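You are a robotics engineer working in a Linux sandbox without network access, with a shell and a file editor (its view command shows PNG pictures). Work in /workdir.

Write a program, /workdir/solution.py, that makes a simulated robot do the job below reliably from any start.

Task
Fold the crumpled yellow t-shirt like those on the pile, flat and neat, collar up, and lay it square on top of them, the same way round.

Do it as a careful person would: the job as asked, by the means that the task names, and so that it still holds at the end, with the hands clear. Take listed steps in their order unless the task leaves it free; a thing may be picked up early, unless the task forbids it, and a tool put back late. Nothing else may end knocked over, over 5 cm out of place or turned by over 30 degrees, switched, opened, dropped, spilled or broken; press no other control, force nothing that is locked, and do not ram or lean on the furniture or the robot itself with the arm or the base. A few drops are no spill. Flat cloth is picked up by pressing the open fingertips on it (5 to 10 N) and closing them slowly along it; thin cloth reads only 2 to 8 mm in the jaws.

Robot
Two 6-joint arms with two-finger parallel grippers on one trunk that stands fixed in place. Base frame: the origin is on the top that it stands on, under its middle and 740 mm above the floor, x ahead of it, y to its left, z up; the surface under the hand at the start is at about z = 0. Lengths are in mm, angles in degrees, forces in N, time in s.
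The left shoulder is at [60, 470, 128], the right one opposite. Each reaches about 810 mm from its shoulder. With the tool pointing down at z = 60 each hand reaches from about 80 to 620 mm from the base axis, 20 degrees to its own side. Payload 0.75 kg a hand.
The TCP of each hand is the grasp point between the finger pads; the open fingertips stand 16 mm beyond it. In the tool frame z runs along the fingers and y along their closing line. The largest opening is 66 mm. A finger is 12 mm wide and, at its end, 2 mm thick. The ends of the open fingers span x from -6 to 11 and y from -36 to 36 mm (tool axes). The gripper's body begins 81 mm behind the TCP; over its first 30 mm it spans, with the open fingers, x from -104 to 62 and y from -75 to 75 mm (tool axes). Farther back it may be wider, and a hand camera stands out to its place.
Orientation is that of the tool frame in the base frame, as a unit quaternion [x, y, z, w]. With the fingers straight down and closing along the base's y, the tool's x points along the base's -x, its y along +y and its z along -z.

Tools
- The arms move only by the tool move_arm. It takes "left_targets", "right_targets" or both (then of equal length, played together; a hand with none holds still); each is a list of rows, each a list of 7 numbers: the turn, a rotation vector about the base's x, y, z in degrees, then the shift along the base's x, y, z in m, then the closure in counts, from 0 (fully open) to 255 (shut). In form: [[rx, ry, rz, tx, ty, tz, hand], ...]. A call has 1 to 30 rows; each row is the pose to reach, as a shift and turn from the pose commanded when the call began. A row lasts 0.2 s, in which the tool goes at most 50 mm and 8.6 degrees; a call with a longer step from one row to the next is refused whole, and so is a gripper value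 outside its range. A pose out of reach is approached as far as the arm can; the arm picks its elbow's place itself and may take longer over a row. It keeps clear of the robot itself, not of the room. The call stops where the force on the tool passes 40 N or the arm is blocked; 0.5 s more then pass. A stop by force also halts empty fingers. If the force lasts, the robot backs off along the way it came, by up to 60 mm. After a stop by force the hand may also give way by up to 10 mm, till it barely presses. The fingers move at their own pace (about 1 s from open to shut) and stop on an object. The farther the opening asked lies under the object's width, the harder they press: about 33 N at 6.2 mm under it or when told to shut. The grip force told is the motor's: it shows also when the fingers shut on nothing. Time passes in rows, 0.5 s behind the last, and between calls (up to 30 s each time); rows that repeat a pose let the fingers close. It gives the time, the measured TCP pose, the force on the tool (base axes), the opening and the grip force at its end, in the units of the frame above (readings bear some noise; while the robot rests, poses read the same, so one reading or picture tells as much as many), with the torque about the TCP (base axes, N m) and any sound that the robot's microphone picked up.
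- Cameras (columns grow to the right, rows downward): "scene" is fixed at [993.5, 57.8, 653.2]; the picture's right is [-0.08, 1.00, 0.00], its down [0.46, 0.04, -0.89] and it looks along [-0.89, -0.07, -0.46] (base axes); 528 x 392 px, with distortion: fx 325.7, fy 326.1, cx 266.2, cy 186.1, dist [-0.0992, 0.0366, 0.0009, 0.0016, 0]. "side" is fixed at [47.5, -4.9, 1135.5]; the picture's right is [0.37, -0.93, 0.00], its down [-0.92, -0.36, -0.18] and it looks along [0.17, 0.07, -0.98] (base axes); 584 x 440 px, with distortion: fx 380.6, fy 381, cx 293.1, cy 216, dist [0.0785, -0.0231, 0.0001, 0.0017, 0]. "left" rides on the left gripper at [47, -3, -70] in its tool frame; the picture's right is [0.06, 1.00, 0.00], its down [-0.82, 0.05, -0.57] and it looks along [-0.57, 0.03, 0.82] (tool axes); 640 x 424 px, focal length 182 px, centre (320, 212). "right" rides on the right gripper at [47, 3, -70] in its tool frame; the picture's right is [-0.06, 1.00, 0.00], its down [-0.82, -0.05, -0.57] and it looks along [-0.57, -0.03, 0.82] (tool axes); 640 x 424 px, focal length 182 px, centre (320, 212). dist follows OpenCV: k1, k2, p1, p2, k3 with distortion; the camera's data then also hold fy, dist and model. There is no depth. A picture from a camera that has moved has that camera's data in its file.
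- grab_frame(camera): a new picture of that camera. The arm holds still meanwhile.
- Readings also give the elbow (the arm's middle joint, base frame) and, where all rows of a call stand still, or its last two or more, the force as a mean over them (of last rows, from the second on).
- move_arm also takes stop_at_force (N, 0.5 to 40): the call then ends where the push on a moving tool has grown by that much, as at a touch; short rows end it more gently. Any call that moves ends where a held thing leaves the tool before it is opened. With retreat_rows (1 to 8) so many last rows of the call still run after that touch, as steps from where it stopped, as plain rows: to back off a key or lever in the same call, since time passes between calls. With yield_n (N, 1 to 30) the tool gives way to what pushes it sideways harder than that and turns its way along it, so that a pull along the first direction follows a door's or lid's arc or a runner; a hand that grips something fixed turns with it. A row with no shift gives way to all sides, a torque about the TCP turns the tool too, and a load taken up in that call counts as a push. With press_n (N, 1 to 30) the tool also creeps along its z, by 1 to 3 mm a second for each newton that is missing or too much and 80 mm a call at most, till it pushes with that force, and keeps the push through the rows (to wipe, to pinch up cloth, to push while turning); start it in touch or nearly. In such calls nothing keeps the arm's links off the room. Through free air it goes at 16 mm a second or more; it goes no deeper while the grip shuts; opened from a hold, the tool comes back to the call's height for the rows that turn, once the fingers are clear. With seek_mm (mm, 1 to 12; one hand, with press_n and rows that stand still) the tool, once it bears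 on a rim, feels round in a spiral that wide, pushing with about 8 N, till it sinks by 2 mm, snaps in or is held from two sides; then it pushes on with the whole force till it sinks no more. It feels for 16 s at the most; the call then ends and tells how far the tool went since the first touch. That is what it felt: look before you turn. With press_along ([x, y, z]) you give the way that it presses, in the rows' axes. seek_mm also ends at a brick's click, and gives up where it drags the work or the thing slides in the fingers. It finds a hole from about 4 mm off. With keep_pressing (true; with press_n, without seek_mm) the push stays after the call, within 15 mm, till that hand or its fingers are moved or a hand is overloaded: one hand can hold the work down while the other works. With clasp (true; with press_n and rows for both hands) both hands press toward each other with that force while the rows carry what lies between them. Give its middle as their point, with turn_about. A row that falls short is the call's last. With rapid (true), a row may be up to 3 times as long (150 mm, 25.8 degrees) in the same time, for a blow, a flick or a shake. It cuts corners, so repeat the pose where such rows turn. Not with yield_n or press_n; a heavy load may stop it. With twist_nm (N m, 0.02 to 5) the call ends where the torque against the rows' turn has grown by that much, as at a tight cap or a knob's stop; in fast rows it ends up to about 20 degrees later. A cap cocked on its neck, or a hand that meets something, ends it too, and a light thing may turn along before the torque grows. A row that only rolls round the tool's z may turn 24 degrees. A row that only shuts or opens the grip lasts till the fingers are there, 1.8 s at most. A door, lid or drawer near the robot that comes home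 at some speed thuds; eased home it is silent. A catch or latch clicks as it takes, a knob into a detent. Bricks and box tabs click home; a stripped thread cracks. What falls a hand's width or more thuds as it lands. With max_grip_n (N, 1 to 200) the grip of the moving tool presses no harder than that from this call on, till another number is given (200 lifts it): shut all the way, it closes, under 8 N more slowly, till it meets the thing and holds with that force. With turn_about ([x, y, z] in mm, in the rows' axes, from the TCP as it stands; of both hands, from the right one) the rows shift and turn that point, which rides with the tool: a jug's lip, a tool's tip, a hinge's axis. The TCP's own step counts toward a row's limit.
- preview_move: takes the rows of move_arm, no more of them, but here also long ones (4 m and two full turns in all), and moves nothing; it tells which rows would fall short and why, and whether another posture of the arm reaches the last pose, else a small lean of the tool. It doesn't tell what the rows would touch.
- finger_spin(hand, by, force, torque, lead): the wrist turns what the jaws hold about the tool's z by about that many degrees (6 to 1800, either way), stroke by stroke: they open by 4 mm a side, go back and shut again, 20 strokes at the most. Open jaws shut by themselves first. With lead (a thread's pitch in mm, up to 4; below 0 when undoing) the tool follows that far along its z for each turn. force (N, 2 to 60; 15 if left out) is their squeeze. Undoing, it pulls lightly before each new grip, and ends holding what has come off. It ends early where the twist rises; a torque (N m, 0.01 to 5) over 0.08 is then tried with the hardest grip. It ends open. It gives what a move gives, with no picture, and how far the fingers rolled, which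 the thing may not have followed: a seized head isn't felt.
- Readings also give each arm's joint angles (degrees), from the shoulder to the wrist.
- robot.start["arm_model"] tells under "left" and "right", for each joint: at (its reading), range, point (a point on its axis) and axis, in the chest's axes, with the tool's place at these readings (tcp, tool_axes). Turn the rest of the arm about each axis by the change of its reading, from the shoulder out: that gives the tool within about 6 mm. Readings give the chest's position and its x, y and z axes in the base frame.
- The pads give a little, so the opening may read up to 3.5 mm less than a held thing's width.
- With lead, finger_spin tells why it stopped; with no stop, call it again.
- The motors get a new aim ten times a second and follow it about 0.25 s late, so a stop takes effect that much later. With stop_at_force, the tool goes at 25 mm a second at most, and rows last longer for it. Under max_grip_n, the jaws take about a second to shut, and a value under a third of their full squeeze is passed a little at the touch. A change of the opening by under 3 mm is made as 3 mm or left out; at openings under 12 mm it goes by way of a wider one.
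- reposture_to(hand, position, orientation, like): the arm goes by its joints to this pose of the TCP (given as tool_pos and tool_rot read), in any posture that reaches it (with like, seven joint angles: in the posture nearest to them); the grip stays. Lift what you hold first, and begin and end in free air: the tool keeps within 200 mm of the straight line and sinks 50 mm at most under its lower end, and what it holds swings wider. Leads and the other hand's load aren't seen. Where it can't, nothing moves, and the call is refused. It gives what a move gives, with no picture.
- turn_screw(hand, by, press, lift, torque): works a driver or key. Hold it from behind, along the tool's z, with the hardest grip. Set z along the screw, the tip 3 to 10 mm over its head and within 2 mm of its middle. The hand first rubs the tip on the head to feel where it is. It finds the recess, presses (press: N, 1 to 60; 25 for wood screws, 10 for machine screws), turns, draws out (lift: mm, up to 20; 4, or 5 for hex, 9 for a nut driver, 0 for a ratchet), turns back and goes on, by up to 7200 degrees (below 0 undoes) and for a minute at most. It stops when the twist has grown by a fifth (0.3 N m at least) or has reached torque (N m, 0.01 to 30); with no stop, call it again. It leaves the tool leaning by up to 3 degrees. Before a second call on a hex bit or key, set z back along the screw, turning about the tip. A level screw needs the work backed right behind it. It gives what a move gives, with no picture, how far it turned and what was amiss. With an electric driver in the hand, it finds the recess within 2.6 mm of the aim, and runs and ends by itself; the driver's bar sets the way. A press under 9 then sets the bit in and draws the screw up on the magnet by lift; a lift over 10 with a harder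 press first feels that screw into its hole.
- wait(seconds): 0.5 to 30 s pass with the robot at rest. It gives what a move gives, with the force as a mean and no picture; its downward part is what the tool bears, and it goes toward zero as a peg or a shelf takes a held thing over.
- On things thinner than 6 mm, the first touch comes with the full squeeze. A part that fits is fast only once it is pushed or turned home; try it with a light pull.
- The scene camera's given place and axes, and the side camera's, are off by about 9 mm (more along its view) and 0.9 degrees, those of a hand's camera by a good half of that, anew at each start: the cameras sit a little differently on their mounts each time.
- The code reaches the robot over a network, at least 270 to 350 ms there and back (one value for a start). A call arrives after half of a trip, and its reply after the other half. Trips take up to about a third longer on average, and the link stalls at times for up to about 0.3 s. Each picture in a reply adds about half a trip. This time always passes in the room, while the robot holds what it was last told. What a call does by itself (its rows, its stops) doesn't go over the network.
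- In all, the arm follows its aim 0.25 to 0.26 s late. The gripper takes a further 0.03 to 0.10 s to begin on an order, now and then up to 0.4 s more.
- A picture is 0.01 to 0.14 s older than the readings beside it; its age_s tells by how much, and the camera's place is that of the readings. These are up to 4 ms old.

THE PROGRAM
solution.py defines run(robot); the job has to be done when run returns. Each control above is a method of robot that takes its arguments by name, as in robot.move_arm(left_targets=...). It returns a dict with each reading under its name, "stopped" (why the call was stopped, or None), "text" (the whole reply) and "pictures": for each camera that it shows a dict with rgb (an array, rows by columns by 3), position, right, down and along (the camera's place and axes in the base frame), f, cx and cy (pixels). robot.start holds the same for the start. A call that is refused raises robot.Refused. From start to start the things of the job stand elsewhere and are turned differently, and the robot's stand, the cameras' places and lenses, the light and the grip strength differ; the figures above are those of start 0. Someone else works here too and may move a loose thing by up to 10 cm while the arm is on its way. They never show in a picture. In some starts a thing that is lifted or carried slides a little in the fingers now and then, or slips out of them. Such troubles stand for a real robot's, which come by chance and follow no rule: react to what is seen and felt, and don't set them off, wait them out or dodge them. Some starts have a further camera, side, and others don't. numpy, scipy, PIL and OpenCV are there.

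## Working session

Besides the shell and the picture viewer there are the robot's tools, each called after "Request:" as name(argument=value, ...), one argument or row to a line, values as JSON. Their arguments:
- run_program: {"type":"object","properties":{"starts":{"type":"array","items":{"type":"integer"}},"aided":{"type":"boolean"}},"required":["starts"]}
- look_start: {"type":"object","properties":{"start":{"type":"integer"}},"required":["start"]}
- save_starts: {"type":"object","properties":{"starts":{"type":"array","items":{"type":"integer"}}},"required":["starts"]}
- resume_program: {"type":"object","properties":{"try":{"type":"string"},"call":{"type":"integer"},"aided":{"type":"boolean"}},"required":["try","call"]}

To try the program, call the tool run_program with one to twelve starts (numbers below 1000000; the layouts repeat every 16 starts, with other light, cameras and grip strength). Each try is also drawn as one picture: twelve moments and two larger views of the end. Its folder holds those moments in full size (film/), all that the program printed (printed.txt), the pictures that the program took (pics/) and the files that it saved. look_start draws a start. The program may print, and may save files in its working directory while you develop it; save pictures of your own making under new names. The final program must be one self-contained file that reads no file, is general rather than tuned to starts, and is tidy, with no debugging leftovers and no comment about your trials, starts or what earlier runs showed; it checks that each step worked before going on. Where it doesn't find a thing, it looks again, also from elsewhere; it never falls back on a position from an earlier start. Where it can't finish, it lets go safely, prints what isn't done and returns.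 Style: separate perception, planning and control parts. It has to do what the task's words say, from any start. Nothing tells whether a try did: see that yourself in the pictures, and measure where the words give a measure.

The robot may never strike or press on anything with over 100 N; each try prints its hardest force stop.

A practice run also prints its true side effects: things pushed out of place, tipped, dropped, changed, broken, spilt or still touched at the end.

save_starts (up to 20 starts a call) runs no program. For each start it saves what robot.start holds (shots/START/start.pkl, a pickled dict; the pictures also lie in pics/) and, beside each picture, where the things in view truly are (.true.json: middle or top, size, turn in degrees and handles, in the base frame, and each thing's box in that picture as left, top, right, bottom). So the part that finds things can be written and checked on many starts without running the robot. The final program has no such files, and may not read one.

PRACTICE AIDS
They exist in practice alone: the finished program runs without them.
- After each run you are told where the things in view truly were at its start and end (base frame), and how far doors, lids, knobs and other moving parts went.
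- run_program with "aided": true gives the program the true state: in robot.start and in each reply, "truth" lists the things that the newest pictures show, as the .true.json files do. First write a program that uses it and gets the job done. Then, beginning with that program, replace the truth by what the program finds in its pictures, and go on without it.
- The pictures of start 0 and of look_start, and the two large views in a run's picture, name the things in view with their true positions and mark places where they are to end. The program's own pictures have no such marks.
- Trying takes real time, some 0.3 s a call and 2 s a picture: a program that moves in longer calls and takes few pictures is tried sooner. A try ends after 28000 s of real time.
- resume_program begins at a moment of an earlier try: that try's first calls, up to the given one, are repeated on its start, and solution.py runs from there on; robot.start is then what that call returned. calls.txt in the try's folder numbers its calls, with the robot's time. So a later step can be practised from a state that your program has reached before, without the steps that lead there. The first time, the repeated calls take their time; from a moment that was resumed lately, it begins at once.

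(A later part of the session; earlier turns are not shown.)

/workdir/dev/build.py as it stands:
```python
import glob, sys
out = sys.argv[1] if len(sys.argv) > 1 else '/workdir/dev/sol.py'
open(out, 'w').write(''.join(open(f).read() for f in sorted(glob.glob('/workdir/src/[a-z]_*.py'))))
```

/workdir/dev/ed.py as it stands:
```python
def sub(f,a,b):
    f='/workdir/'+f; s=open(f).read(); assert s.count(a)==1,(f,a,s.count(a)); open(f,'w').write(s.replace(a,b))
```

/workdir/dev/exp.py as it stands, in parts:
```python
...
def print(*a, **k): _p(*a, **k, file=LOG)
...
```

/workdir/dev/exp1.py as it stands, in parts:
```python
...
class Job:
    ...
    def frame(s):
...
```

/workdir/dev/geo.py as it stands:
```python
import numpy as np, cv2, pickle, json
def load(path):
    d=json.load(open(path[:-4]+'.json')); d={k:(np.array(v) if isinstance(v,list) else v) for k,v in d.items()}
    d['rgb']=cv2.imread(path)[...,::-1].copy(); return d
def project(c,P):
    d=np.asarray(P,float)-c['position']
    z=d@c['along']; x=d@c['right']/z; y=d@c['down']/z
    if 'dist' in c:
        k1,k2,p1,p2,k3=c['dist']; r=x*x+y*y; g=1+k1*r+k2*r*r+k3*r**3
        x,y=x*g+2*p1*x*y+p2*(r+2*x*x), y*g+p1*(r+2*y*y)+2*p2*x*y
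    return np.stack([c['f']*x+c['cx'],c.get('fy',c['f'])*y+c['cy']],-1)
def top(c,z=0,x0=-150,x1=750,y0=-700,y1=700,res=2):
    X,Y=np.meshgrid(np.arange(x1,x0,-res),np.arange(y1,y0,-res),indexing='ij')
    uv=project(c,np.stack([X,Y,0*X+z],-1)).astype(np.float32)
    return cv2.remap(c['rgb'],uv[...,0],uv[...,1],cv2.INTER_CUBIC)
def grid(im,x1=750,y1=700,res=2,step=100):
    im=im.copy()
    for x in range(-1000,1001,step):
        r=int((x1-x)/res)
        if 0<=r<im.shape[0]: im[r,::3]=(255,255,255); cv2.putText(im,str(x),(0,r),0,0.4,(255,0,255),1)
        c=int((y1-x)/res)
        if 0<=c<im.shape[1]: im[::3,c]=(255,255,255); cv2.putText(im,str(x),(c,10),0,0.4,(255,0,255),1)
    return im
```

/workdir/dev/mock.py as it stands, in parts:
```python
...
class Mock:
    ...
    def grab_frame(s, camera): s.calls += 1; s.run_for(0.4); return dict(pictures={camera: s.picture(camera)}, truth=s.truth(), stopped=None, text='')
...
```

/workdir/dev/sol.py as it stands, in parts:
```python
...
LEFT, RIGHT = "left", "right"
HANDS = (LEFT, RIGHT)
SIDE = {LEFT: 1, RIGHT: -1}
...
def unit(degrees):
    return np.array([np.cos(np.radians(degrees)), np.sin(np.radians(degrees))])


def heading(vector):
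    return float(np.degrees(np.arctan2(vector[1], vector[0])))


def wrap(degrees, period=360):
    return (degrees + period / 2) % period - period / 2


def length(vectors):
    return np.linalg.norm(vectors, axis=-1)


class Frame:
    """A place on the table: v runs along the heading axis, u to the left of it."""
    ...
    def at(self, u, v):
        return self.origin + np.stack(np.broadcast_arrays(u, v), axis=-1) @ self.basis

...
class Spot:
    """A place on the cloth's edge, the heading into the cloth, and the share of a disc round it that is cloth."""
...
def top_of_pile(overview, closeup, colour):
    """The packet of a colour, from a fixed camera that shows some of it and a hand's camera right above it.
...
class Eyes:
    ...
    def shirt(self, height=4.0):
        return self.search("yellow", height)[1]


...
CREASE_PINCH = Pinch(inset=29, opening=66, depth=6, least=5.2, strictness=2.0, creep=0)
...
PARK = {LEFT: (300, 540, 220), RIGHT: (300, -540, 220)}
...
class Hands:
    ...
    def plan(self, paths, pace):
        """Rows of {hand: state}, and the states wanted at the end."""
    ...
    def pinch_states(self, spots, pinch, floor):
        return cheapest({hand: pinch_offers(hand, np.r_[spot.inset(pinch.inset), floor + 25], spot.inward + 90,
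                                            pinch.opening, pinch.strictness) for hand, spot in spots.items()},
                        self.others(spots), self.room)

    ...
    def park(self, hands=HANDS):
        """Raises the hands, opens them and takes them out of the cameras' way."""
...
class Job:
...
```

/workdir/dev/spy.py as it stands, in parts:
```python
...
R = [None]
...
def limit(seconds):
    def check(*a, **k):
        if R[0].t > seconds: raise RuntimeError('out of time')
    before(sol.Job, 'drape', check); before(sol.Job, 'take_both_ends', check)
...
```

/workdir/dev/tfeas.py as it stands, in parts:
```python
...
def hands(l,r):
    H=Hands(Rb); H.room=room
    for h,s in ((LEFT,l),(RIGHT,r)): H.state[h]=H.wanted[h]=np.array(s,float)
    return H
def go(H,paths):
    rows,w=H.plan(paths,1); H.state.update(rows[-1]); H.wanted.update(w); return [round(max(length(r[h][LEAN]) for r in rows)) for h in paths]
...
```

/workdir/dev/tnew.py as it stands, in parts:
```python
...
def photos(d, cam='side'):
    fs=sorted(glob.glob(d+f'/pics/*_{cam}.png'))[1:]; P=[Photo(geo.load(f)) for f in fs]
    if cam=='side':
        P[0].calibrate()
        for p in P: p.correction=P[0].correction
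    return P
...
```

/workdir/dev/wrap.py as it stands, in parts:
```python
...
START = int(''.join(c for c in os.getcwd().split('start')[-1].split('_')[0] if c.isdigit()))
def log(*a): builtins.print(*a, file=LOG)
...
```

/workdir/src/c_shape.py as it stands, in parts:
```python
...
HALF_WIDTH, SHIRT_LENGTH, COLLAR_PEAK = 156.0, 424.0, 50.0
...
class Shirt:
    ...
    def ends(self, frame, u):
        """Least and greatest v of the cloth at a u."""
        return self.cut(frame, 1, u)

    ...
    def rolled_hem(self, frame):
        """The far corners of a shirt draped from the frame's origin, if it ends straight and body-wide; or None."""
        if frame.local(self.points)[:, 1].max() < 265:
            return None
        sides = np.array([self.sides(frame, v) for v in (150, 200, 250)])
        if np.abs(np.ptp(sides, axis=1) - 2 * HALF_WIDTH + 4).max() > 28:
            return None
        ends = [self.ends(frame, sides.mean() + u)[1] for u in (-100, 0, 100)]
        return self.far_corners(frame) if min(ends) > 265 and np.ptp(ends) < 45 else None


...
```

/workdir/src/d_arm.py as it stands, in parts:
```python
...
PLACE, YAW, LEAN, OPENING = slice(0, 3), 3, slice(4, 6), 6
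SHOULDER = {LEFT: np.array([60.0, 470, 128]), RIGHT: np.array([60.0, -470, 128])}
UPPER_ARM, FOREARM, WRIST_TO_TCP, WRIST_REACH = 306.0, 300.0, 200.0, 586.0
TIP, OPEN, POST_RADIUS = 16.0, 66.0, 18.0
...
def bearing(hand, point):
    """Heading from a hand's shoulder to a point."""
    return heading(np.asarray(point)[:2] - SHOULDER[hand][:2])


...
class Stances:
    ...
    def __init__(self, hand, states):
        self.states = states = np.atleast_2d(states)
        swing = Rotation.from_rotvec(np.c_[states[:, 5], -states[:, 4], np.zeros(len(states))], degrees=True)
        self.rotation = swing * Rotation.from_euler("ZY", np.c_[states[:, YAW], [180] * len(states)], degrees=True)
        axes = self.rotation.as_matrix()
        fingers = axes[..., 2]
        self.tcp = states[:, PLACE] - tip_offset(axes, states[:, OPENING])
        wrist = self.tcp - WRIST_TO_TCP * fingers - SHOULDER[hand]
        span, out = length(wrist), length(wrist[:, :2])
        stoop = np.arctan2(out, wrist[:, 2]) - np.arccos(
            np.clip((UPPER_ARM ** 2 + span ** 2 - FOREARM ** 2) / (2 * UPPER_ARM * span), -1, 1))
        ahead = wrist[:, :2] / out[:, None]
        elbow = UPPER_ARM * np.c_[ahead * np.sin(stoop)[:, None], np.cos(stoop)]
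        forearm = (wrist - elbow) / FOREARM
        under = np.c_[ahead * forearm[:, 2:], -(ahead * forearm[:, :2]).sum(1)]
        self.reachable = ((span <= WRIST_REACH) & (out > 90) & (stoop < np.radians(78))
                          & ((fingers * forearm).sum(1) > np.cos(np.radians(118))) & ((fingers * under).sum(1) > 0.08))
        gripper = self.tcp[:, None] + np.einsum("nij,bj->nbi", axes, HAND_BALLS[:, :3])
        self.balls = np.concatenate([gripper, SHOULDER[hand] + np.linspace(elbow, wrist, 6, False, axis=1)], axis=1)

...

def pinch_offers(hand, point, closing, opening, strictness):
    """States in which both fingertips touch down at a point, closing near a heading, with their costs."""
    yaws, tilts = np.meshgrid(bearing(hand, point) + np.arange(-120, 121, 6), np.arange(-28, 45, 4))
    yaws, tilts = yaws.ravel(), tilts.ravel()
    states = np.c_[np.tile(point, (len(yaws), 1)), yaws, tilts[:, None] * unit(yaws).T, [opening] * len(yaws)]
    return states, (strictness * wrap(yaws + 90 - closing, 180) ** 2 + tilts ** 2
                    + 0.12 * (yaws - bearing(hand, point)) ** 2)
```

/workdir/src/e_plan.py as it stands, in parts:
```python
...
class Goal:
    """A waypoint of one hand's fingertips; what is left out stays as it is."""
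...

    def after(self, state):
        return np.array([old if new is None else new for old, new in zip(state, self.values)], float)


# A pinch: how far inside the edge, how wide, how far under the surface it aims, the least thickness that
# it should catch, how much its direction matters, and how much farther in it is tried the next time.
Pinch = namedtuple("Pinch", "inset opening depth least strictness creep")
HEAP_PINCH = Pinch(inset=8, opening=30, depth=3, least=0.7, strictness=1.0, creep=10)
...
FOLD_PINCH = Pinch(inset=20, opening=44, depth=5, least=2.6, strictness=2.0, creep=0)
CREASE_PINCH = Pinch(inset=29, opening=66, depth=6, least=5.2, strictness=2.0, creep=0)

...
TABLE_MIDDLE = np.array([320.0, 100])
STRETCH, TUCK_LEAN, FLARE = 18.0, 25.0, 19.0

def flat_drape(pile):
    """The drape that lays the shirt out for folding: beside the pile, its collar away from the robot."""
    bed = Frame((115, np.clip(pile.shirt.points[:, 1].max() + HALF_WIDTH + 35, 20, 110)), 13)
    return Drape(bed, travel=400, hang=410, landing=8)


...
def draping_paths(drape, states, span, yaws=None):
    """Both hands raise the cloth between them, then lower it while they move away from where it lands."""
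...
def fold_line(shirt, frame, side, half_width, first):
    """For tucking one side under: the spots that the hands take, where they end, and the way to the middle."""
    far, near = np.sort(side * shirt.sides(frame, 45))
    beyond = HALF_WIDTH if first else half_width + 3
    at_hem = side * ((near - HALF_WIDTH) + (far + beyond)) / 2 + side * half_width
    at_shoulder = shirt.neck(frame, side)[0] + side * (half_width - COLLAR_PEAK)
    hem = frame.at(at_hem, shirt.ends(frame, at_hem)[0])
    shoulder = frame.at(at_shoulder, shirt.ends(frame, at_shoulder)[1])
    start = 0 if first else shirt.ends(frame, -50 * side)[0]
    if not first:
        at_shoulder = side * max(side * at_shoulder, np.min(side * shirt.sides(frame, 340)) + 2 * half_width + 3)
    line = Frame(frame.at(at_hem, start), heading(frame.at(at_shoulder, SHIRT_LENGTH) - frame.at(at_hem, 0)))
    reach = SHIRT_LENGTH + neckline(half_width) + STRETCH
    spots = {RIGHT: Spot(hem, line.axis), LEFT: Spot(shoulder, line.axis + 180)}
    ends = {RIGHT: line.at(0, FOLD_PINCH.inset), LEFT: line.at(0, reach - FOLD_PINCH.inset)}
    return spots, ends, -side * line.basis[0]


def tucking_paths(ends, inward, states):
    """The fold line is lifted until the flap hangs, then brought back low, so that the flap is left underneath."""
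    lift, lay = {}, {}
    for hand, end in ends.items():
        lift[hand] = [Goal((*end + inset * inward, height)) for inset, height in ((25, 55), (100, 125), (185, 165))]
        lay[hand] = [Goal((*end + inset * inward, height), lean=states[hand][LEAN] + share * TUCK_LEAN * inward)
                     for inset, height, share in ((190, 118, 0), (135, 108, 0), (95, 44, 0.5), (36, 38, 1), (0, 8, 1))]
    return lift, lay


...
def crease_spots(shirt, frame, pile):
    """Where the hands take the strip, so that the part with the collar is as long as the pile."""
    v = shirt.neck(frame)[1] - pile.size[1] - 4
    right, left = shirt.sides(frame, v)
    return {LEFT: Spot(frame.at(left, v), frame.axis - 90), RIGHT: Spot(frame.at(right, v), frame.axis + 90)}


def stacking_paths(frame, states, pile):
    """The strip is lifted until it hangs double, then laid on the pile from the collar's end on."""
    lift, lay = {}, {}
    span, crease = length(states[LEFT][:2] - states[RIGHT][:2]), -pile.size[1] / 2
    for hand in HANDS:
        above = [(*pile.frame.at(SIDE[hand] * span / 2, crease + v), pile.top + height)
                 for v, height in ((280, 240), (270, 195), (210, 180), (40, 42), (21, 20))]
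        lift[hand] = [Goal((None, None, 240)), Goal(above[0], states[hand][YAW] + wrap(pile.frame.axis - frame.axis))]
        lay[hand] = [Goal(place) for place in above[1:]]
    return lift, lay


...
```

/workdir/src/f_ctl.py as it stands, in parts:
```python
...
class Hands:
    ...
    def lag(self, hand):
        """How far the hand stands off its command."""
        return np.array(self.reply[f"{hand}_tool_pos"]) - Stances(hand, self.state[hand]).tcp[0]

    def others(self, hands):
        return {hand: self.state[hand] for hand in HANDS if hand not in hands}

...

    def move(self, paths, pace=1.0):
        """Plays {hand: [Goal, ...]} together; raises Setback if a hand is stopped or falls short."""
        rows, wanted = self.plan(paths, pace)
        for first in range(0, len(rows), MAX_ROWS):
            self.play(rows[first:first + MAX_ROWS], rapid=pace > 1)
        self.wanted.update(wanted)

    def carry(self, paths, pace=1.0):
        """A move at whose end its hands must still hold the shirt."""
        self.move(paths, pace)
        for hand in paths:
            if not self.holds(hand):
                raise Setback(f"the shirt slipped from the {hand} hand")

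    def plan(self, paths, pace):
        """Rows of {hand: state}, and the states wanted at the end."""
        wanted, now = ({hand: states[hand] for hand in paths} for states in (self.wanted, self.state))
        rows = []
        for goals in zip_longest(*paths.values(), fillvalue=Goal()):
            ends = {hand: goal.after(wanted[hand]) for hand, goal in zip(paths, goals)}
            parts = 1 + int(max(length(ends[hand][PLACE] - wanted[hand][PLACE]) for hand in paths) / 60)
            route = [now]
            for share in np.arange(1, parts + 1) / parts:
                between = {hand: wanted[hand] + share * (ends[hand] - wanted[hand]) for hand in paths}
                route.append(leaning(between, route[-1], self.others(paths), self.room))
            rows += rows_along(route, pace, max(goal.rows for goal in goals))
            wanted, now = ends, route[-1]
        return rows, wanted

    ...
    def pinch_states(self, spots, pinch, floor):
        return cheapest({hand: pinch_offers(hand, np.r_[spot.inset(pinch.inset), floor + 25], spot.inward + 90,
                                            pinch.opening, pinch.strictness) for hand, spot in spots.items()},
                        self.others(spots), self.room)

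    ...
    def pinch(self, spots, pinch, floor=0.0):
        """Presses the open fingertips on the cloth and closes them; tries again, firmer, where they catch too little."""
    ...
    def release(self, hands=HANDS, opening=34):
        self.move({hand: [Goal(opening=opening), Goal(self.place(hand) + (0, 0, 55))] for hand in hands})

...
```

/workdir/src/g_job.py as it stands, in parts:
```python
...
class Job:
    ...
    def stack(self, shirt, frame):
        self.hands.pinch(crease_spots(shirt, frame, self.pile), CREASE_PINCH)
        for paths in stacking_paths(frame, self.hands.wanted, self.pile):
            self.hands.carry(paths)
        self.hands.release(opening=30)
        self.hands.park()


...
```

View /workdir/view/a.png

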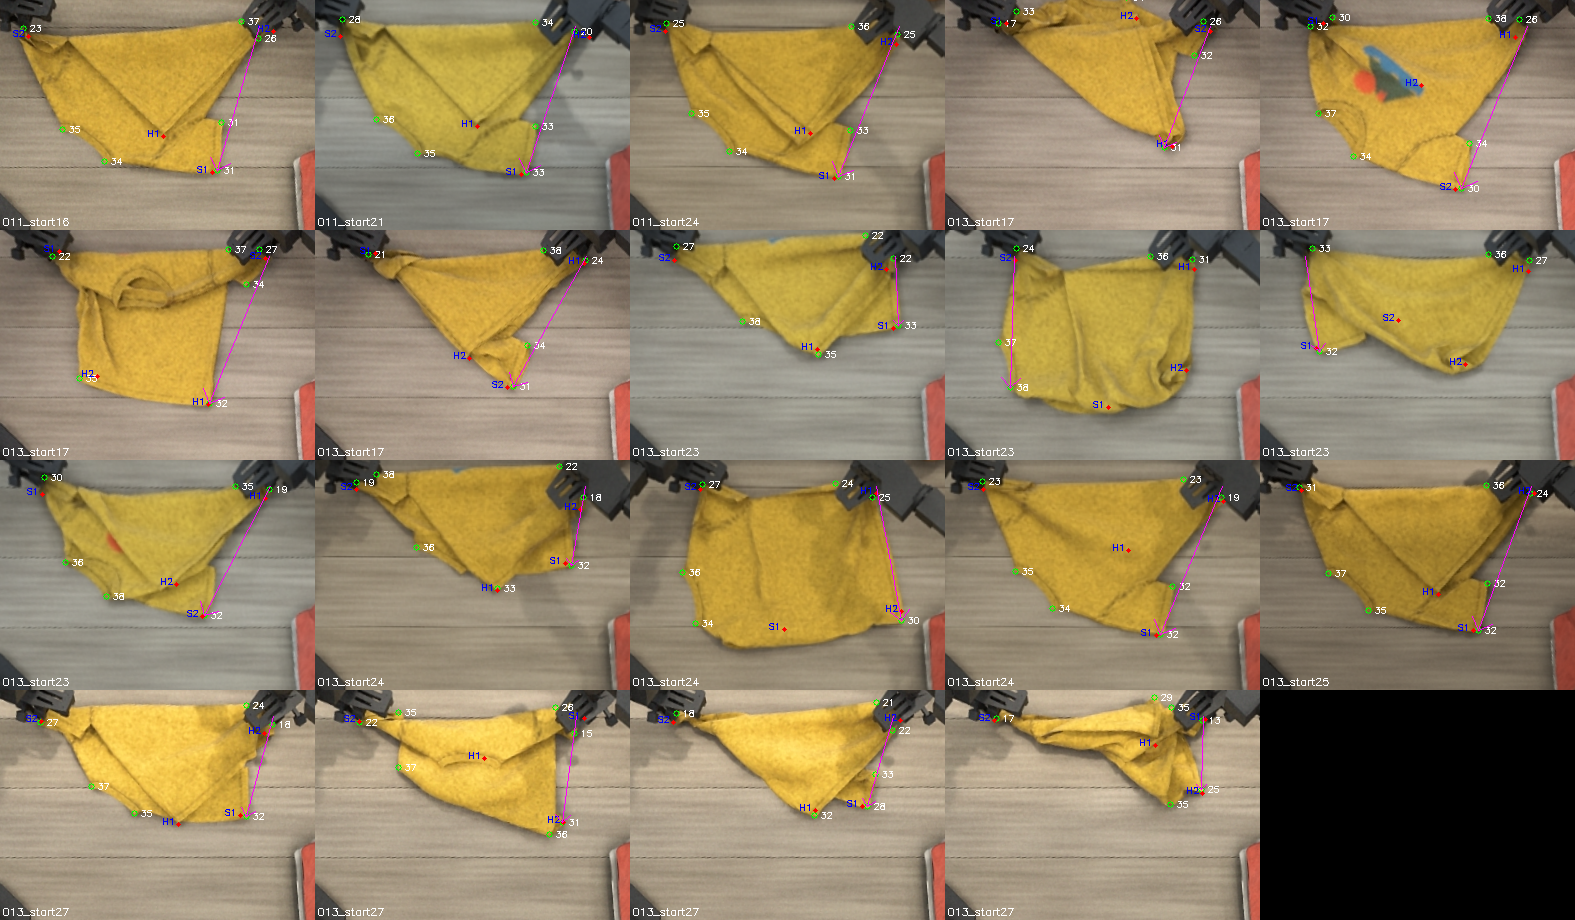

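```bash
cd /workdir && python3 - <<'E'
import sys; sys.path.insert(0,'dev')
from ed import sub
sub('src/c_shape.py','''        if np.abs(np.ptp(sides, axis=1) - 2 * HALF_WIDTH + 4).max() > 28:''','''        if np.abs(np.ptp(sides, axis=1) - 2 * HALF_WIDTH + 12).max() > 36:''')
sub('src/c_shape.py','np.ptp(ends) < 45','np.ptp(ends) < 55')
sub('src/d_arm.py','''def pinch_offers(hand, point, closing, opening, strictness):
    """States in which both fingertips touch down at a point, closing near a heading, with their costs."""
    yaws, tilts = np.meshgrid(bearing(hand, point) + np.arange(-120, 121, 6), np.arange(-28, 45, 4))
    yaws, tilts = yaws.ravel(), tilts.ravel()
    states = np.c_[np.tile(point, (len(yaws), 1)), yaws, tilts[:, None] * unit(yaws).T, [opening] * len(yaws)]
    return states, (strictness * wrap(yaws + 90 - closing, 180) ** 2 + tilts ** 2
                    + 0.12 * (yaws - bearing(hand, point)) ** 2)
''','''def pinch_offers(hand, point, closing, opening, strictness, tilt):
    """States in which both fingertips touch down at a point, near a closing heading and a tilt, with their costs."""
    ahead = bearing(hand, point)
    yaws, tilts = (grid.ravel() for grid in np.meshgrid(closing - 90 + np.arange(0, 360, 5), np.arange(-28, 53, 4)))
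    yaws = ahead + wrap(yaws - ahead)
    states = np.c_[np.tile(point, (len(yaws), 1)), yaws, tilts[:, None] * unit(yaws).T, [opening] * len(yaws)]
    costs = strictness * wrap(yaws + 90 - closing, 180) ** 2 + (tilts - tilt) ** 2 + 0.12 * (yaws - ahead) ** 2
    within = np.abs(yaws - ahead) <= 120
    return states[within], costs[within]
''')
sub('src/e_plan.py','''# it should catch, how much its direction matters, and how much farther in it is tried the next time.
Pinch = namedtuple("Pinch", "inset opening depth least strictness creep")''','''# it should catch, how much its direction matters, how much farther in it is tried the next time, and
# how far each hand is best tilted.
Pinch = namedtuple("Pinch", "inset opening depth least strictness creep tilts", defaults=[{LEFT: 0, RIGHT: 0}])''')
sub('src/e_plan.py','CREASE_PINCH = Pinch(inset=29, opening=66, depth=6, least=5.2, strictness=2.0, creep=0)','CREASE_PINCH = Pinch(inset=33, opening=66, depth=6, least=5.2, strictness=20.0, creep=0, tilts={LEFT: 48, RIGHT: 20})')
sub('src/f_ctl.py','pinch.opening, pinch.strictness) for hand, spot in spots.items()},\n                        self.others(spots), self.room)','pinch.opening, pinch.strictness, pinch.tilts[hand])\n                         for hand, spot in spots.items()}, self.others(spots), self.room)')
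sub('src/e_plan.py','travel=400, hang=410','travel=445, hang=410')
sub('src/e_plan.py','STRETCH, TUCK_LEAN, FLARE = 18.0, 25.0, 19.0','''STRETCH, TUCK_LEAN, FLARE, TAPER, ROLL = 18.0, 25.0, 14.0, 0.0, 0.0
# A tuck's waypoints: how far in from the fold line, how high, and how much of the lean.
FIRST_TUCK = ((25, 55, 0), (100, 125, 0), (185, 165, 0), (190, 118, 0), (135, 108, 0), (95, 44, 0.5), (36, 38, 1), (0, 8, 1))
SECOND_TUCK = ((25, 55, 0), (95, 118, 0), (160, 148, 0), (167, 112, 0), (130, 102, 0), (95, 44, 0.5), (45, 36, 1), (14, 8, 1))''')
sub('src/e_plan.py','''    beyond = HALF_WIDTH if first else half_width + 3
    at_hem = side * ((near - HALF_WIDTH) + (far + beyond)) / 2 + side * half_width''','''    beyond = HALF_WIDTH if first else half_width - TAPER + 3
    at_hem = side * ((near - HALF_WIDTH) + (far + beyond)) / 2 + side * (half_width - TAPER)''')
sub('src/e_plan.py','''def tucking_paths(ends, inward, states):
    """The fold line is lifted until the flap hangs, then brought back low, so that the flap is left underneath."""
    lift, lay = {}, {}
    for hand, end in ends.items():
        lift[hand] = [Goal((*end + inset * inward, height)) for inset, height in ((25, 55), (100, 125), (185, 165))]
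        lay[hand] = [Goal((*end + inset * inward, height), lean=states[hand][LEAN] + share * TUCK_LEAN * inward)
                     for inset, height, share in ((190, 118, 0), (135, 108, 0), (95, 44, 0.5), (36, 38, 1), (0, 8, 1))]
    return lift, lay
''','''def tucking_paths(waypoints, ends, inward, states):
    """The fold line is lifted until the flap hangs, then brought back low, so that the flap is left underneath."""
    return [{hand: [Goal((*end + inset * inward, height), lean=states[hand][LEAN] + share * TUCK_LEAN * inward)
                    for inset, height, share in part] for hand, end in ends.items()}
            for part in (waypoints[:3], waypoints[3:])]
''')
sub('src/g_job.py','tucking_paths(ends, inward,','tucking_paths(FIRST_TUCK if first else SECOND_TUCK, ends, inward,')
sub('src/e_plan.py','pile.size[1] - 4','pile.size[1] - 7')
sub('src/e_plan.py','''    """The strip is lifted until it hangs double, then laid on the pile from the collar's end on."""
    lift, lay = {}, {}
    span, crease = length(states[LEFT][:2] - states[RIGHT][:2]), -pile.size[1] / 2
    for hand in HANDS:
        above = [(*pile.frame.at(SIDE[hand] * span / 2, crease + v), pile.top + height)
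                 for v, height in ((280, 240), (270, 195), (210, 180), (40, 42), (21, 20))]
        lift[hand] = [Goal((None, None, 240)), Goal(above[0], states[hand][YAW] + wrap(pile.frame.axis - frame.axis))]
        lay[hand] = [Goal(place) for place in above[1:]]
    return lift, lay
''','''    """The strip is lifted until it hangs double, and laid on the pile from the collar's end on.

    The opening fingers then brush down the ridge that they held."""
    lift, lay, brush = {}, {}, {}
    span, crease = length(states[LEFT][:2] - states[RIGHT][:2]) + 4, -pile.size[1] / 2
    turn = wrap(pile.frame.axis - frame.axis)
    for hand in HANDS:
        above = [(*pile.frame.at(SIDE[hand] * span / 2, crease + v), pile.top + height)
                 for v, height in ((285, 240), (275, 195), (215, 180), (45, 42), (26, 20), (-8, 26), (-8, 80))]
        lean = (length(states[hand][LEAN]) + ROLL) * unit(heading(states[hand][LEAN]) + turn)
        lift[hand] = [Goal((None, None, 240)), Goal(above[0], states[hand][YAW] + turn, lean)]
        lay[hand] = [Goal(place) for place in above[1:5]]
        brush[hand] = [Goal(opening=30), Goal(above[5], rows=3), Goal(above[6])]
    return lift, lay, brush
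''')
sub('src/g_job.py','''        for paths in stacking_paths(frame, self.hands.wanted, self.pile):
            self.hands.carry(paths)
        self.hands.release(opening=30)
''','''        lift, lay, brush = stacking_paths(frame, self.hands.wanted, self.pile)
        self.hands.carry(lift)
        self.hands.carry(lay)
        self.hands.move(brush)
''')
E
python3 dev/build.py; cat dev/tfeas.py | head -30; cat dev/tf2.py
```

```text
import sys, pickle; sys.path.insert(0,'/workdir/dev')
from sol import *
np.set_printoptions(precision=0, suppress=True, linewidth=220)
class Rb: start=pickle.load(open('/workdir/shots/0/start.pkl','rb'))
p=Photo(Rb.start['pictures']['side']); p.calibrate(); room=Room(TopView(p,4.))
def hands(l,r):
    H=Hands(Rb); H.room=room
    for h,s in ((LEFT,l),(RIGHT,r)): H.state[h]=H.wanted[h]=np.array(s,float)
    return H
def go(H,paths):
    rows,w=H.plan(paths,1); H.state.update(rows[-1]); H.wanted.update(w); return [round(max(length(r[h][LEAN]) for r in rows)) for h in paths]
if __name__=='__main__':
  for z in (340,360,380,395):
    ok=[]
    for d in range(100,220,10):
        H=hands((300,300,z,-45,0,0,0),(300,-540,220,0,0,0,66))
        try: go(H,{LEFT:[Goal((*SHOULDER[LEFT][:2]+d*unit(-45),z))]}); ok.append(d)
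        except Setback: pass
    print(z,ok)
  for c,travel,hang in ((130,345,340),(115,335,335),(110,330,335),(120,325,335)):
    for span in (330,400,450,480):
        H=hands((330,540,25,-45,0,0,0),(400,540-span,15,50,0,0,0)); D=Drape(Frame((495,c),180),travel,hang,14)
        try: print(c,travel,hang,span,[go(H,q) for q in draping_paths(D,H.wanted,span)])
        except Setback as e: print(c,travel,hang,span,e)
from tfeas import *
import glob, geo
from tnew import photos
d='/workdir/runs/012_start32'; pile=top_of_pile(photos(d)[-1],photos(d,'right')[-1],'red')
for ax,o in ((13,(115,26)),(20,(110,5)),(8,(120,10))):
  for w in (150,175):
    fr=Frame(o,ax); H=hands((*PARK[LEFT],0,0,0,66),(*PARK[RIGHT],0,0,0,66))
    spots={LEFT: Spot(fr.at(w/2,205),ax-90), RIGHT: Spot(fr.at(-w/2,205),ax+90)}
    st=H.pinch_states(spots,CREASE_PINCH,0)
    for h in HANDS: st[h][2]=15; st[h][6]=0; H.state[h]=H.wanted[h]=st[h]
    print(ax,w,'pinch',st[LEFT],st[RIGHT])
    for paths in stacking_paths(fr,H.wanted,pile):
        rows,wd=H.plan(paths,1); H.state.update(rows[-1]); H.wanted.update(wd)
    print('   ',*[np.r_[r[LEFT][[0,4,5]],r[RIGHT][[4,5]]] for r in rows[::-3][::-1]])
```

```bash
cd /workdir/dev && cat > tf2.py <<'E'
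from tfeas import *
import glob, geo
from tnew import photos
d='/workdir/runs/012_start32'; pile=top_of_pile(photos(d)[-1],photos(d,'right')[-1],'red')
for ax,o in ((13,(115,26)),(20,(110,5)),(8,(105,40))):
  for w in (150,175):
    fr=Frame(o,ax); H=hands((*PARK[LEFT],0,0,0,66),(*PARK[RIGHT],0,0,0,66))
    spots={LEFT: Spot(fr.at(w/2,205),ax-90), RIGHT: Spot(fr.at(-w/2,205),ax+90)}
    st=H.pinch_states(spots,CREASE_PINCH,0)
    for h in HANDS: st[h][2]=15; st[h][6]=0; H.state[h]=H.wanted[h]=st[h]
    print(ax,w,'pinch',st[LEFT],st[RIGHT]); out=[]
    for paths in stacking_paths(fr,H.wanted,pile):
        rows,wd=H.plan(paths,1); H.state.update(rows[-1]); H.wanted.update(wd); out+=rows[::-3][::-1]
    print('   ',*[np.r_[r[LEFT][[0,4,5]],r[RIGHT][[4,5]]] for r in out])
D=flat_drape(pile)
for span in (260,280):
  for yl,yr in ((0,0),(-20,25),(-8,35),(30,30)):
    H=hands((205,260,15,yl,0,0,0),(230,-20,15,yr,0,0,0))
    try: print(D.frame.origin,span,[go(H,q) for q in draping_paths(D,H.wanted,span,{LEFT:yl+8,RIGHT:yr+8})])
    except Setback as e: print(span,e)
E
python3 tf2.py
```

```text
13 150 pinch [305. 113.  15. -77.   9. -39.   0.] [324.  31.  15. 103.  -7.  31.   0.]
    [305.   9. -39.  -7.  31.] [305.   9. -39.  -7.  31.] [307.   6. -39.  -5.  32.] [309.   8. -48.  -2.  32.] [311.  11. -70.  -1.  32.] [301.  11. -60.  -1.  32.] [207.   2. -51.  -1.  32.] [105.   0. -41.  -7.  31.] [ 52.  -9. -50.  -1.  22.] [ 29. -16. -43.   2.  25.] [ 18. -19. -40.   4.  27.]
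13 175 pinch [302. 125.  15. -77.   9. -39.   0.] [327.  19.  15. 103.  -5.  23.   0.]
    [302.   9. -39.  -5.  23.] [302.   9. -39.  -0.  23.] [306.   6. -39.  -4.  24.] [308.   8. -45.  -2.  24.] [310.  11. -65.  -1.  24.] [240.  11. -50.  -1.  24.] [141.   1. -40.  -1.  24.] [ 51.  -9. -40.   4.  19.] [ 29. -16. -40.   1.  19.] [ 17. -19. -40.  -1.  19.]
20 150 pinch [288. 115.  15. -70.  12. -34.   0.] [317.  36.  15. 110. -12.  34.   0.]
    [288.  12. -34. -12.  34.] [288.  12. -34. -12.  34.] [298.   8. -35. -13.  35.] [305.   4. -50.  -4.  35.] [311.  16. -66.  -1.  36.] [241.   1. -56.  -1.  36.] [141.   4. -41.  -3.  34.] [ 66.  -5. -41.  -8.  30.] [ 52.  -9. -41.  14.  26.] [ 29. -16. -38.  11.  29.] [ 18. -19. -41.   9.  31.]
20 175 pinch [284. 126.  15. -70.  12. -34.   0.] [321.  24.  15. 110. -10.  26.   0.]
    [284.  12. -34. -10.  26.] [284.  12. -34. -10.  26.] [295.   8. -35.  -6.  27.] [304.   9. -43.  -3.  28.] [310.  11. -66.  -1.  28.] [300.   1. -61.  -1.  28.] [207.   2. -47.  -1.  28.] [105.  -0. -36.  -7.  27.] [ 51.  -9. -41.  -1.  18.] [ 29. -16. -38.   3.  21.] [ 17. -19. -36.   4.  23.]
8 150 pinch [302. 110.  15. -82.   6. -40.   0.] [314.  27.  15.  98.  -4.  32.   0.]
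    [302.   6. -40.  -4.  32.] [302.   6. -40.  -4.  32.] [306.   4. -40.  -3.  32.] [309.   7. -48.  -2.  32.] [311.  11. -70.  -1.  32.] [301.  11. -60.  -1.  32.] [207.   2. -51.  -1.  32.] [105.   0. -41.  -7.  31.] [ 52.  -9. -50.  -1.  22.] [ 29. -16. -43.   2.  25.] [ 18. -19. -40.   4.  27.]
8 175 pinch [300. 123.  15. -82.   6. -40.   0.] [316.  15.  15.  98.  -3.  24.   0.]
    [300.   6. -40.  -3.  24.] [300.   6. -40.  -3.  24.] [304.   4. -40.  -2.  24.] [308.   7. -45.  -1.  24.] [310.  11. -65.  -1.  24.] [240.  11. -50.  -1.  24.] [141.   1. -40.  -1.  24.] [ 51.  -9. -40.   4.  19.] [ 29. -16. -40.   1.  19.] [ 17. -19. -40.  -1.  19.]
260 the right hand cannot reach [578.   2. 465.]
260 the right hand cannot reach [578.   2. 465.]
260 the right hand cannot reach [578.   2. 465.]
260 the right hand cannot reach [578.   2. 465.]
280 the right hand cannot reach [580.  -7. 465.]
280 the right hand cannot reach [580.  -7. 465.]
280 the right hand cannot reach [580.  -7. 465.]
280 the right hand cannot reach [580.  -7. 465.]
```

```bash
cd /workdir && python3 -c "
import pickle; s=pickle.load(open('shots/0/start.pkl','rb')); print(s['arm_model']['left'])"; for s in 16 19 20 21 24; do grep -A8 'PINCH right.*66, 6' runs/013_start$s/log.txt | grep -E '^  #[0-9]+ t'; done; grep -n 'move_arm' runs/013_start20/calls.txt | sed -n '36,40p' | cut -c1-300
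```

```text
{'at': [5.79, -9.64, 0.0, 83.96, -0.01, 106.47, 5.85], 'range': [[-175.0, 175.0], [-104.0, 70.0], [0.0, 0.0], [2.0, 178.0], [-175.0, 175.0], [-105.0, 126.0], [-175.0, 175.0]], 'point': [[60.0, 470.0, -48.0], [60.0, 470.0, 0.0], [60.0, 470.0, 0.0], [68.4, 469.1, 305.8], [260.0, 449.7, 359.9], [355.8, 440.0, 386.9], [354.3, 440.2, 282.2]], 'axis': [[0.0, 0.0, -1.0], [0.1008, 0.9949, 0.0], [0.0, 0.0, 0.0], [0.1008, 0.9949, 0.0], [-0.9578, 0.0971, -0.2704], [0.1008, 0.9949, 0.0003], [0.0135, -0.0016, 0.9999]], 'slides': [False, False, False, False, False, False, False], 'tcp': [353.1, 440.4, 187.2], 'tool_axes': [[-0.9999, -0.002, 0.0127], [-0.002, 1.0, 0.0017], [-0.0127, 0.0016, -0.9999]]}
  #46 t=124.8 real=56 cpu=0.2 | l [ 298. -194.  313.] F[-2.  9. -2.] w3.4 | r [ 314. -295.  327.] F[6. 1. 2.] w6.8 
  #49 t=129.2 real=50 cpu=0.1 | l [  54. -204.  100.] F[ 2. -5.  3.] w3.2 | r [  56. -302.  113.] F[ 1. -2.  4.] w6.8 
  #52 t=131.8 real=28 cpu=0.0 | l [  51. -203.  136.] F[ 1. -1. -4.] w30.2 | r [  53. -303.  165.] F[-0.  1. -4.] w29.9 
  #53 t=135.1 real=6 cpu=0.2 | l [298. 534. 231.] F[-3. -0. -4.] w65.7 | r [ 299. -540.  236.] F[-4.  1. -3.] w66.1 
  #46 t=123.7 real=96 cpu=0.1 | l [ 295. -199.  310.] F[-5.  9. -4.] w6.7 | r [ 311. -291.  328.] F[5. 5. 2.] w5.9 
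  #49 t=128.2 real=77 cpu=0.1 | l [  48. -208.   94.] F[  0. -13.   2.] w6.3 | r [  55. -298.  112.] F[2. 1. 2.] w5.9 
  #52 t=131.0 real=31 cpu=0.0 | l [  46. -206.  135.] F[ 0. -1. -4.] w30.3 | r [  52. -301.  167.] F[-2.  1. -4.] w30.0 
  #53 t=134.3 real=8 cpu=0.1 | l [301. 540. 236.] F[-4. -1. -4.] w65.9 | r [ 300. -539.  237.] F[-4.  1. -3.] w65.9 
  #46 t=116.2 real=64 cpu=0.2 | l [ 301. -193.  298.] F[-3.  5. -1.] w6.4 | r [ 313. -298.  309.] F[5. 3. 2.] w6.1 
  #49 t=120.8 real=81 cpu=0.1 | l [  59. -200.   84.] F[  2. -10.   5.] w6.2 | r [  60. -307.   94.] F[ 0. -1.  4.] w6.1 
  #52 t=123.2 real=40 cpu=0.0 | l [  49. -198.  117.] F[ 0. -2. -4.] w30.4 | r [  57. -307.  149.] F[-1.  0. -2.] w30.1 
  #53 t=126.6 real=7 cpu=0.2 | l [296. 542. 232.] F[-3. -1. -3.] w66.0 | r [ 299. -537.  236.] F[-4.  2. -2.] w65.9 
  #46 t=123.8 real=61 cpu=0.2 | l [ 298. -188.  309.] F[-4. 11. -5.] w6.5 | r [ 311. -299.  324.] F[4. 2. 2.] w6.2 
  #49 t=128.2 real=64 cpu=0.1 | l [  52. -197.   88.] F[  2. -11.   2.] w6.2 | r [  45. -308.  108.] F[ 0. -0. -0.] w6.0 
  #52 t=130.5 real=24 cpu=0.0 | l [  46. -196.  133.] F[-0. -2. -3.] w30.2 | r [  47. -309.  162.] F[-0.  1. -4.] w30.0 
  #53 t=134.3 real=12 cpu=0.2 | l [302. 537. 236.] F[-3. -1. -3.] w66.0 | r [ 301. -539.  236.] F[-4.  1. -2.] w66.0 
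  #64 t=178.2 real=25 cpu=0.1 | l [ 295. -193.  307.] F[-5.  8. -4.] w6.2 | r [ 309. -299.  324.] F[4. 4. 3.] w6.4 
  #67 t=183.0 real=33 cpu=0.1 | l [  56. -200.   91.] F[  1. -11.   4.] w6.2 | r [  43. -308.  107.] F[ 0. -2.  1.] w6.3 
  #70 t=185.5 real=17 cpu=0.0 | l [  46. -199.  132.] F[-1. -2. -3.] w30.2 | r [  45. -309.  160.] F[-1.  1. -3.] w30.2 
  #71 t=189.2 real=6 cpu=0.2 | l [300. 543. 233.] F[-3. -1. -2.] w65.8 | r [ 302. -540.  236.] F[-4.  2. -3.] w65.9 
49:49 120.8 s move_arm
52:52 123.2 s move_arm
53:53 126.6 s move_arm
55:55 129.0 s move_arm
57:57 131.3 s move_arm
```

```bash
cd /workdir && python3 - <<'E'
import sys; sys.path.insert(0,'dev')
from ed import sub
sub('src/d_arm.py','200.0, 586.0','200.0, 594.0')
sub('src/d_arm.py','''        self.reachable = ((span <= WRIST_REACH) & (out > 90) & (stoop < np.radians(78))
                          & ((fingers * forearm).sum(1) > np.cos(np.radians(118))) & ((fingers * under).sum(1) > 0.08))''','''        along, down, aside = ((fingers * axis).sum(1) for axis in (forearm, under, np.cross(forearm, under)))
        self.reachable = ((span <= WRIST_REACH) & (out > 90) & (stoop < np.radians(78))
                          & (along > np.cos(np.radians(118))) & (down + 0.5 * np.abs(aside) > 0.08))''')
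sub('src/e_plan.py','Frame((115, np.clip','Frame((106, np.clip')
sub('src/e_plan.py','travel=445, hang=410','travel=432, hang=410')
sub('src/e_plan.py','tilts={LEFT: 48, RIGHT: 20}','tilts={LEFT: 48, RIGHT: 16}')
sub('src/e_plan.py','''    lift, lay, brush = {}, {}, {}
''','''    lift, lay, settle, brush = {}, {}, {}, {}
''')
sub('src/e_plan.py','((285, 240), (275, 195), (215, 180), (45, 42), (26, 20), (-8, 26), (-8, 80))]','((255, 188), (215, 180), (60, 54), (45, 42), (26, 20), (-8, 26), (-8, 80))]')
sub('src/e_plan.py','''        lift[hand] = [Goal((None, None, 240)), Goal(above[0], states[hand][YAW] + turn, lean)]
        lay[hand] = [Goal(place) for place in above[1:5]]
        brush[hand] = [Goal(opening=30), Goal(above[5], rows=3), Goal(above[6])]
    return lift, lay, brush''','''        lift[hand] = [Goal((None, None, 240)), Goal(above[0], states[hand][YAW] + turn, lean)]
        lay[hand], settle[hand] = [Goal(place) for place in above[1:3]], [Goal(place) for place in above[3:5]]
        brush[hand] = [Goal(opening=30), Goal(above[5], rows=3), Goal(above[6])]
    return lift, lay, settle, brush''')
sub('src/e_plan.py','''    def after(self, state):
        return np.array([old if new is None else new for old, new in zip(state, self.values)], float)''','''    def after(self, state, trim):
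        """The state at this waypoint; the trim is added to the place that it gives."""
        return np.array([old if new is None else new + extra
                         for old, new, extra in zip_longest(state, self.values, trim, fillvalue=0)], float)''')
sub('src/f_ctl.py','''    def move(self, paths, pace=1.0):
        """Plays {hand: [Goal, ...]} together; raises Setback if a hand is stopped or falls short."""
        rows, wanted = self.plan(paths, pace)''','''    def move(self, paths, pace=1.0, trimmed=False):
        """Plays {hand: [Goal, ...]} together; raises Setback if a hand is stopped or falls short.

        A trimmed move aims off by as much as the hands now stand off their commands."""
        trims = {hand: -0.8 * trimmed * np.clip(self.lag(hand), -15, 15) for hand in paths}
        rows, wanted = self.plan(paths, pace, trims)''')
sub('src/f_ctl.py','''    def carry(self, paths, pace=1.0):
        """A move at whose end its hands must still hold the shirt."""
        self.move(paths, pace)''','''    def carry(self, paths, pace=1.0, trimmed=False):
        """A move at whose end its hands must still hold the shirt."""
        self.move(paths, pace, trimmed)''')
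sub('src/f_ctl.py','def plan(self, paths, pace):','def plan(self, paths, pace, trims):')
sub('src/f_ctl.py','goal.after(wanted[hand])','goal.after(wanted[hand], trims[hand])')
sub('src/g_job.py','''        lift, lay, brush = stacking_paths(frame, self.hands.wanted, self.pile)
        self.hands.carry(lift)
        self.hands.carry(lay)
        self.hands.move(brush)
''','''        lift, lay, settle, brush = stacking_paths(frame, self.hands.wanted, self.pile)
        self.hands.carry(lift)
        self.hands.carry(lay, trimmed=True)
        self.hands.carry(settle, trimmed=True)
        self.hands.move(brush, trimmed=True)
''')
E
python3 dev/build.py; cd dev; sed -i 's/H.plan(paths,1)/H.plan(paths,1,{h:(0,0,0) for h in HANDS})/' tfeas.py tf2.py; sed -i 's/for w in (150,175)/for w in (155,170)/' tf2.py; python3 tf2.py
```

```text
13 155 pinch [305. 115.  15. -77.  11. -47.   0.] [325.  29.  15. 103.  -5.  23.   0.]
    [305.  11. -47.  -5.  23.] [301.   9. -47.  -5.  23.] [291.   5. -47.  -3.  24.] [281.   1. -58.  -1.  24.] [179.   1. -48.  -1.  24.] [ 86.   1. -48.  -6.  24.] [ 52.  -9. -53.  -1.  19.] [ 29. -15. -50.  -1.  19.] [ 18. -19. -48.  -1.  19.]
13 170 pinch [303. 123.  15. -77.  11. -47.   0.] [326.  21.  15. 103.  -4.  16.   0.]
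    [303.  11. -47.  -4.  16.] [300.   9. -47.  -3.  16.] [290.   5. -47.  -2.  16.] [280.   6. -53.  -0.  16.] [179.   1. -48.  -0.  16.] [ 86.   1. -48.  -0.  16.] [ 52.  -9. -48.  -0.  16.] [ 29. -15. -48.  -0.  16.] [ 18. -19. -48.  -0.  16.]
20 155 pinch [287. 117.  15. -70.  14. -38.   0.] [318.  33.  15. 110. -11.  30.   0.]
    [287.  14. -38. -11.  30.] [287.  14. -38. -11.  30.] [286.  10. -38.  -8.  31.] [283.   6. -39.  -4.  31.] [281.   6. -55.  -1.  32.] [174.   2. -41.  -1.  32.] [ 86.   1. -40. -11.  27.] [ 52.  -9. -45.   4.  22.] [ 29. -16. -42.   7.  29.] [ 18. -19. -40.   9.  32.]
20 170 pinch [285. 124.  15. -70.  14. -38.   0.] [320.  26.  15. 110.  -8.  23.   0.]
    [285.  14. -38.  -8.  23.] [285.  14. -38.  -8.  24.] [284.  10. -38.  -6.  23.] [282.   6. -39.  -3.  24.] [280.   1. -55.  -1.  24.] [178.   1. -42.  -1.  24.] [ 86.   1. -45.  -1.  19.] [ 52.  -9. -45.  -1.  19.] [ 29. -16. -42.  -1.  19.] [ 18. -19. -40.  -1.  19.]
8 155 pinch [302. 113.  15. -82.   7. -51.   0.] [314.  24.  15.  98.  -3.  20.   0.]
    [302.   7. -51.  -3.  20.] [299.   6. -52.  -2.  20.] [290.   4. -52.  -1.  20.] [281.   1. -57.  -1.  20.] [179.   1. -52.  -1.  20.] [ 86.   1. -52.  -1.  20.] [ 52.  -9. -52.  -1.  20.] [ 29. -15. -52.  -1.  20.] [ 18. -19. -52.  -1.  20.]
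8 170 pinch [301. 120.  15. -82.   7. -48.   0.] [315.  17.  15.  98.  -2.  16.   0.]
    [301.   7. -48.  -2.  16.] [298.   6. -48.  -1.  16.] [289.   4. -48.  -1.  16.] [280.   6. -53.  -0.  16.] [179.   1. -48.  -0.  16.] [ 86.   1. -48.  -0.  16.] [ 52.  -9. -48.  -0.  16.] [ 29. -15. -48.  -0.  16.] [ 18. -19. -48.  -0.  16.]
[106.  29.] 260 [[47, 85], [42, 81]]
[106.  29.] 260 [[47, 88], [42, 83]]
[106.  29.] 260 [[47, 88], [42, 83]]
[106.  29.] 260 [[47, 88], [42, 83]]
[106.  29.] 280 [[47, 85], [42, 81]]
[106.  29.] 280 [[47, 85], [42, 81]]
[106.  29.] 280 [[47, 85], [42, 81]]
[106.  29.] 280 [[46, 85], [41, 81]]
```

```bash
cd /workdir && cat > dev/v14.py <<'E'
import sys; sys.path.insert(0, '/workdir/dev')
from spy import *
limit(130)
sol.STRICT_ATTEMPTS, sol.LENIENT_ATTEMPTS = 0, 1
A, B, C = [(0,0,0),(0,0,1),(0,1,0),(0,1,1),(1,0,0),(1,0,1),(1,1,0),(1,1,1),(0,0,1),(0,1,0),(1,0,0),(1,1,1)][(START-16) % 12]
if A: sol.SECOND_TUCK = FIRST_TUCK[:-2] + SECOND_TUCK[-2:]
sol.ROLL, sol.TAPER = 6.0*B, 7.0*C
log('VARIANT high', A, 'roll', B, 'taper', C)
def pics(*names):
    for n in names: R[0].grab_frame(camera=n)
def stack(job, shirt, frame):
    H = job.hands
    H.pinch(crease_spots(shirt, frame, job.pile), CREASE_PINCH)
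    lift, lay, settle, brush = stacking_paths(frame, H.wanted, job.pile)
    tell = lambda n: log(n, *[(H.state[h][:6], H.lag(h)) for h in HANDS])
    H.carry(lift); tell('HUNG'); pics('scene')
    H.carry(lay, trimmed=True); tell('LOW')
    H.carry(settle, trimmed=True); tell('LAID'); pics('scene')
    H.move(brush, trimmed=True)
    H.park()
sol.Job.stack = stack
def profile(H):
    H.move({LEFT: [Goal((170, -20, 200), -95, (0, -25)), Goal((170, -30, 75))]}, pace=1.8); pics('left')
    H.move({LEFT: [Goal((170, -20, 200))]}, pace=1.8)
def finish(r, job, strict):
    H, pile = job.hands, job.pile
    try:
        pics('scene'); profile(H)
        at = lambda h, u, z: (*pile.frame.at(SIDE[h]*u, 50), pile.top + z)
        H.move({h: [Goal(at(h, 135, 110), -90*SIDE[h], (0, -40 if h == LEFT else 15), 66), Goal(at(h, 135, 14), rows=2)] for h in HANDS}, pace=1.8)
        H.move({h: [Goal(at(h, 90, 14), rows=5), Goal(at(h, 90, 14)), Goal(at(h, 125, 14), rows=2), Goal(at(h, 125, 110))] for h in HANDS}, trimmed=True)
        H.park(); pics('scene', 'side')
    except Setback as e: log('FINISH', e)
after(sol.Job, 'fold_and_stack', finish)
E
timeout 550 python3 dev/mock.py 2 dev/v14.py "flat=(330,100,10,True)" 2>&1 | tail -2; grep -v '^  #' mock/m_start2/log.txt | tail -12; cp dev/v14.py solution.py
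```

```text
Not done: the shirt is not the pile's size; the collar is not in the middle
mock 2 sim 130 real 101
LOOK tuck area 693
STRIP [102.  15.] 12 [-87.  87.] [-84.  83.] [-78.  78.] [-85.  85.] [-87.  88.] neck [ 20. 421.] ["the collar is not in the strip's middle"]
PILE red [ 133. -252.] 1.1 [179. 215.] 64
PINCH left [288. 101.] (33, 66, 6, 5.2, 20.0, 0, {'left': 48, 'right': 16}) dev 0 lean [  5. -47.] held 11.5 at [288. 101.  15.]
PINCH right [307.  12.] (33, 66, 6, 5.2, 20.0, 0, {'left': 48, 'right': 16}) dev 0 lean [-5. 23.] held 9.0 at [307.  12.  15.]
HUNG (array([ 279., -202.,  252.,  -89.,    1.,  -58.]), array([0., 1., 0.])) (array([ 281., -296.,  252.,   91.,   -0.,   24.]), array([ 0.,  1., -0.]))
LOW (array([  84., -207.,  118.,  -89.,    1.,  -48.]), array([ 1., -0.,  0.])) (array([  86., -301.,  118.,   91.,   -5.,   24.]), array([ 1., -0.,  1.]))
LAID (array([  50., -207.,   83.,  -89.,   -9.,  -48.]), array([0., 0., 0.])) (array([  51., -301.,   83.,   91.,   -0.,   19.]), array([ 0., -0.,  0.]))
PILE yellow [ 122. -260.] 1.8 [211. 229.] 87
RESULT [ -7. -11.] 1 [211. 229.] 0.87 neck [ 42. 120.] rise 23 ["the shirt is not the pile's size", 'the collar is not in the middle']
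ATTEMPT ["the shirt is not the pile's size", 'the collar is not in the middle']
END ["the shirt is not the pile's size", 'the collar is not in the middle']
```

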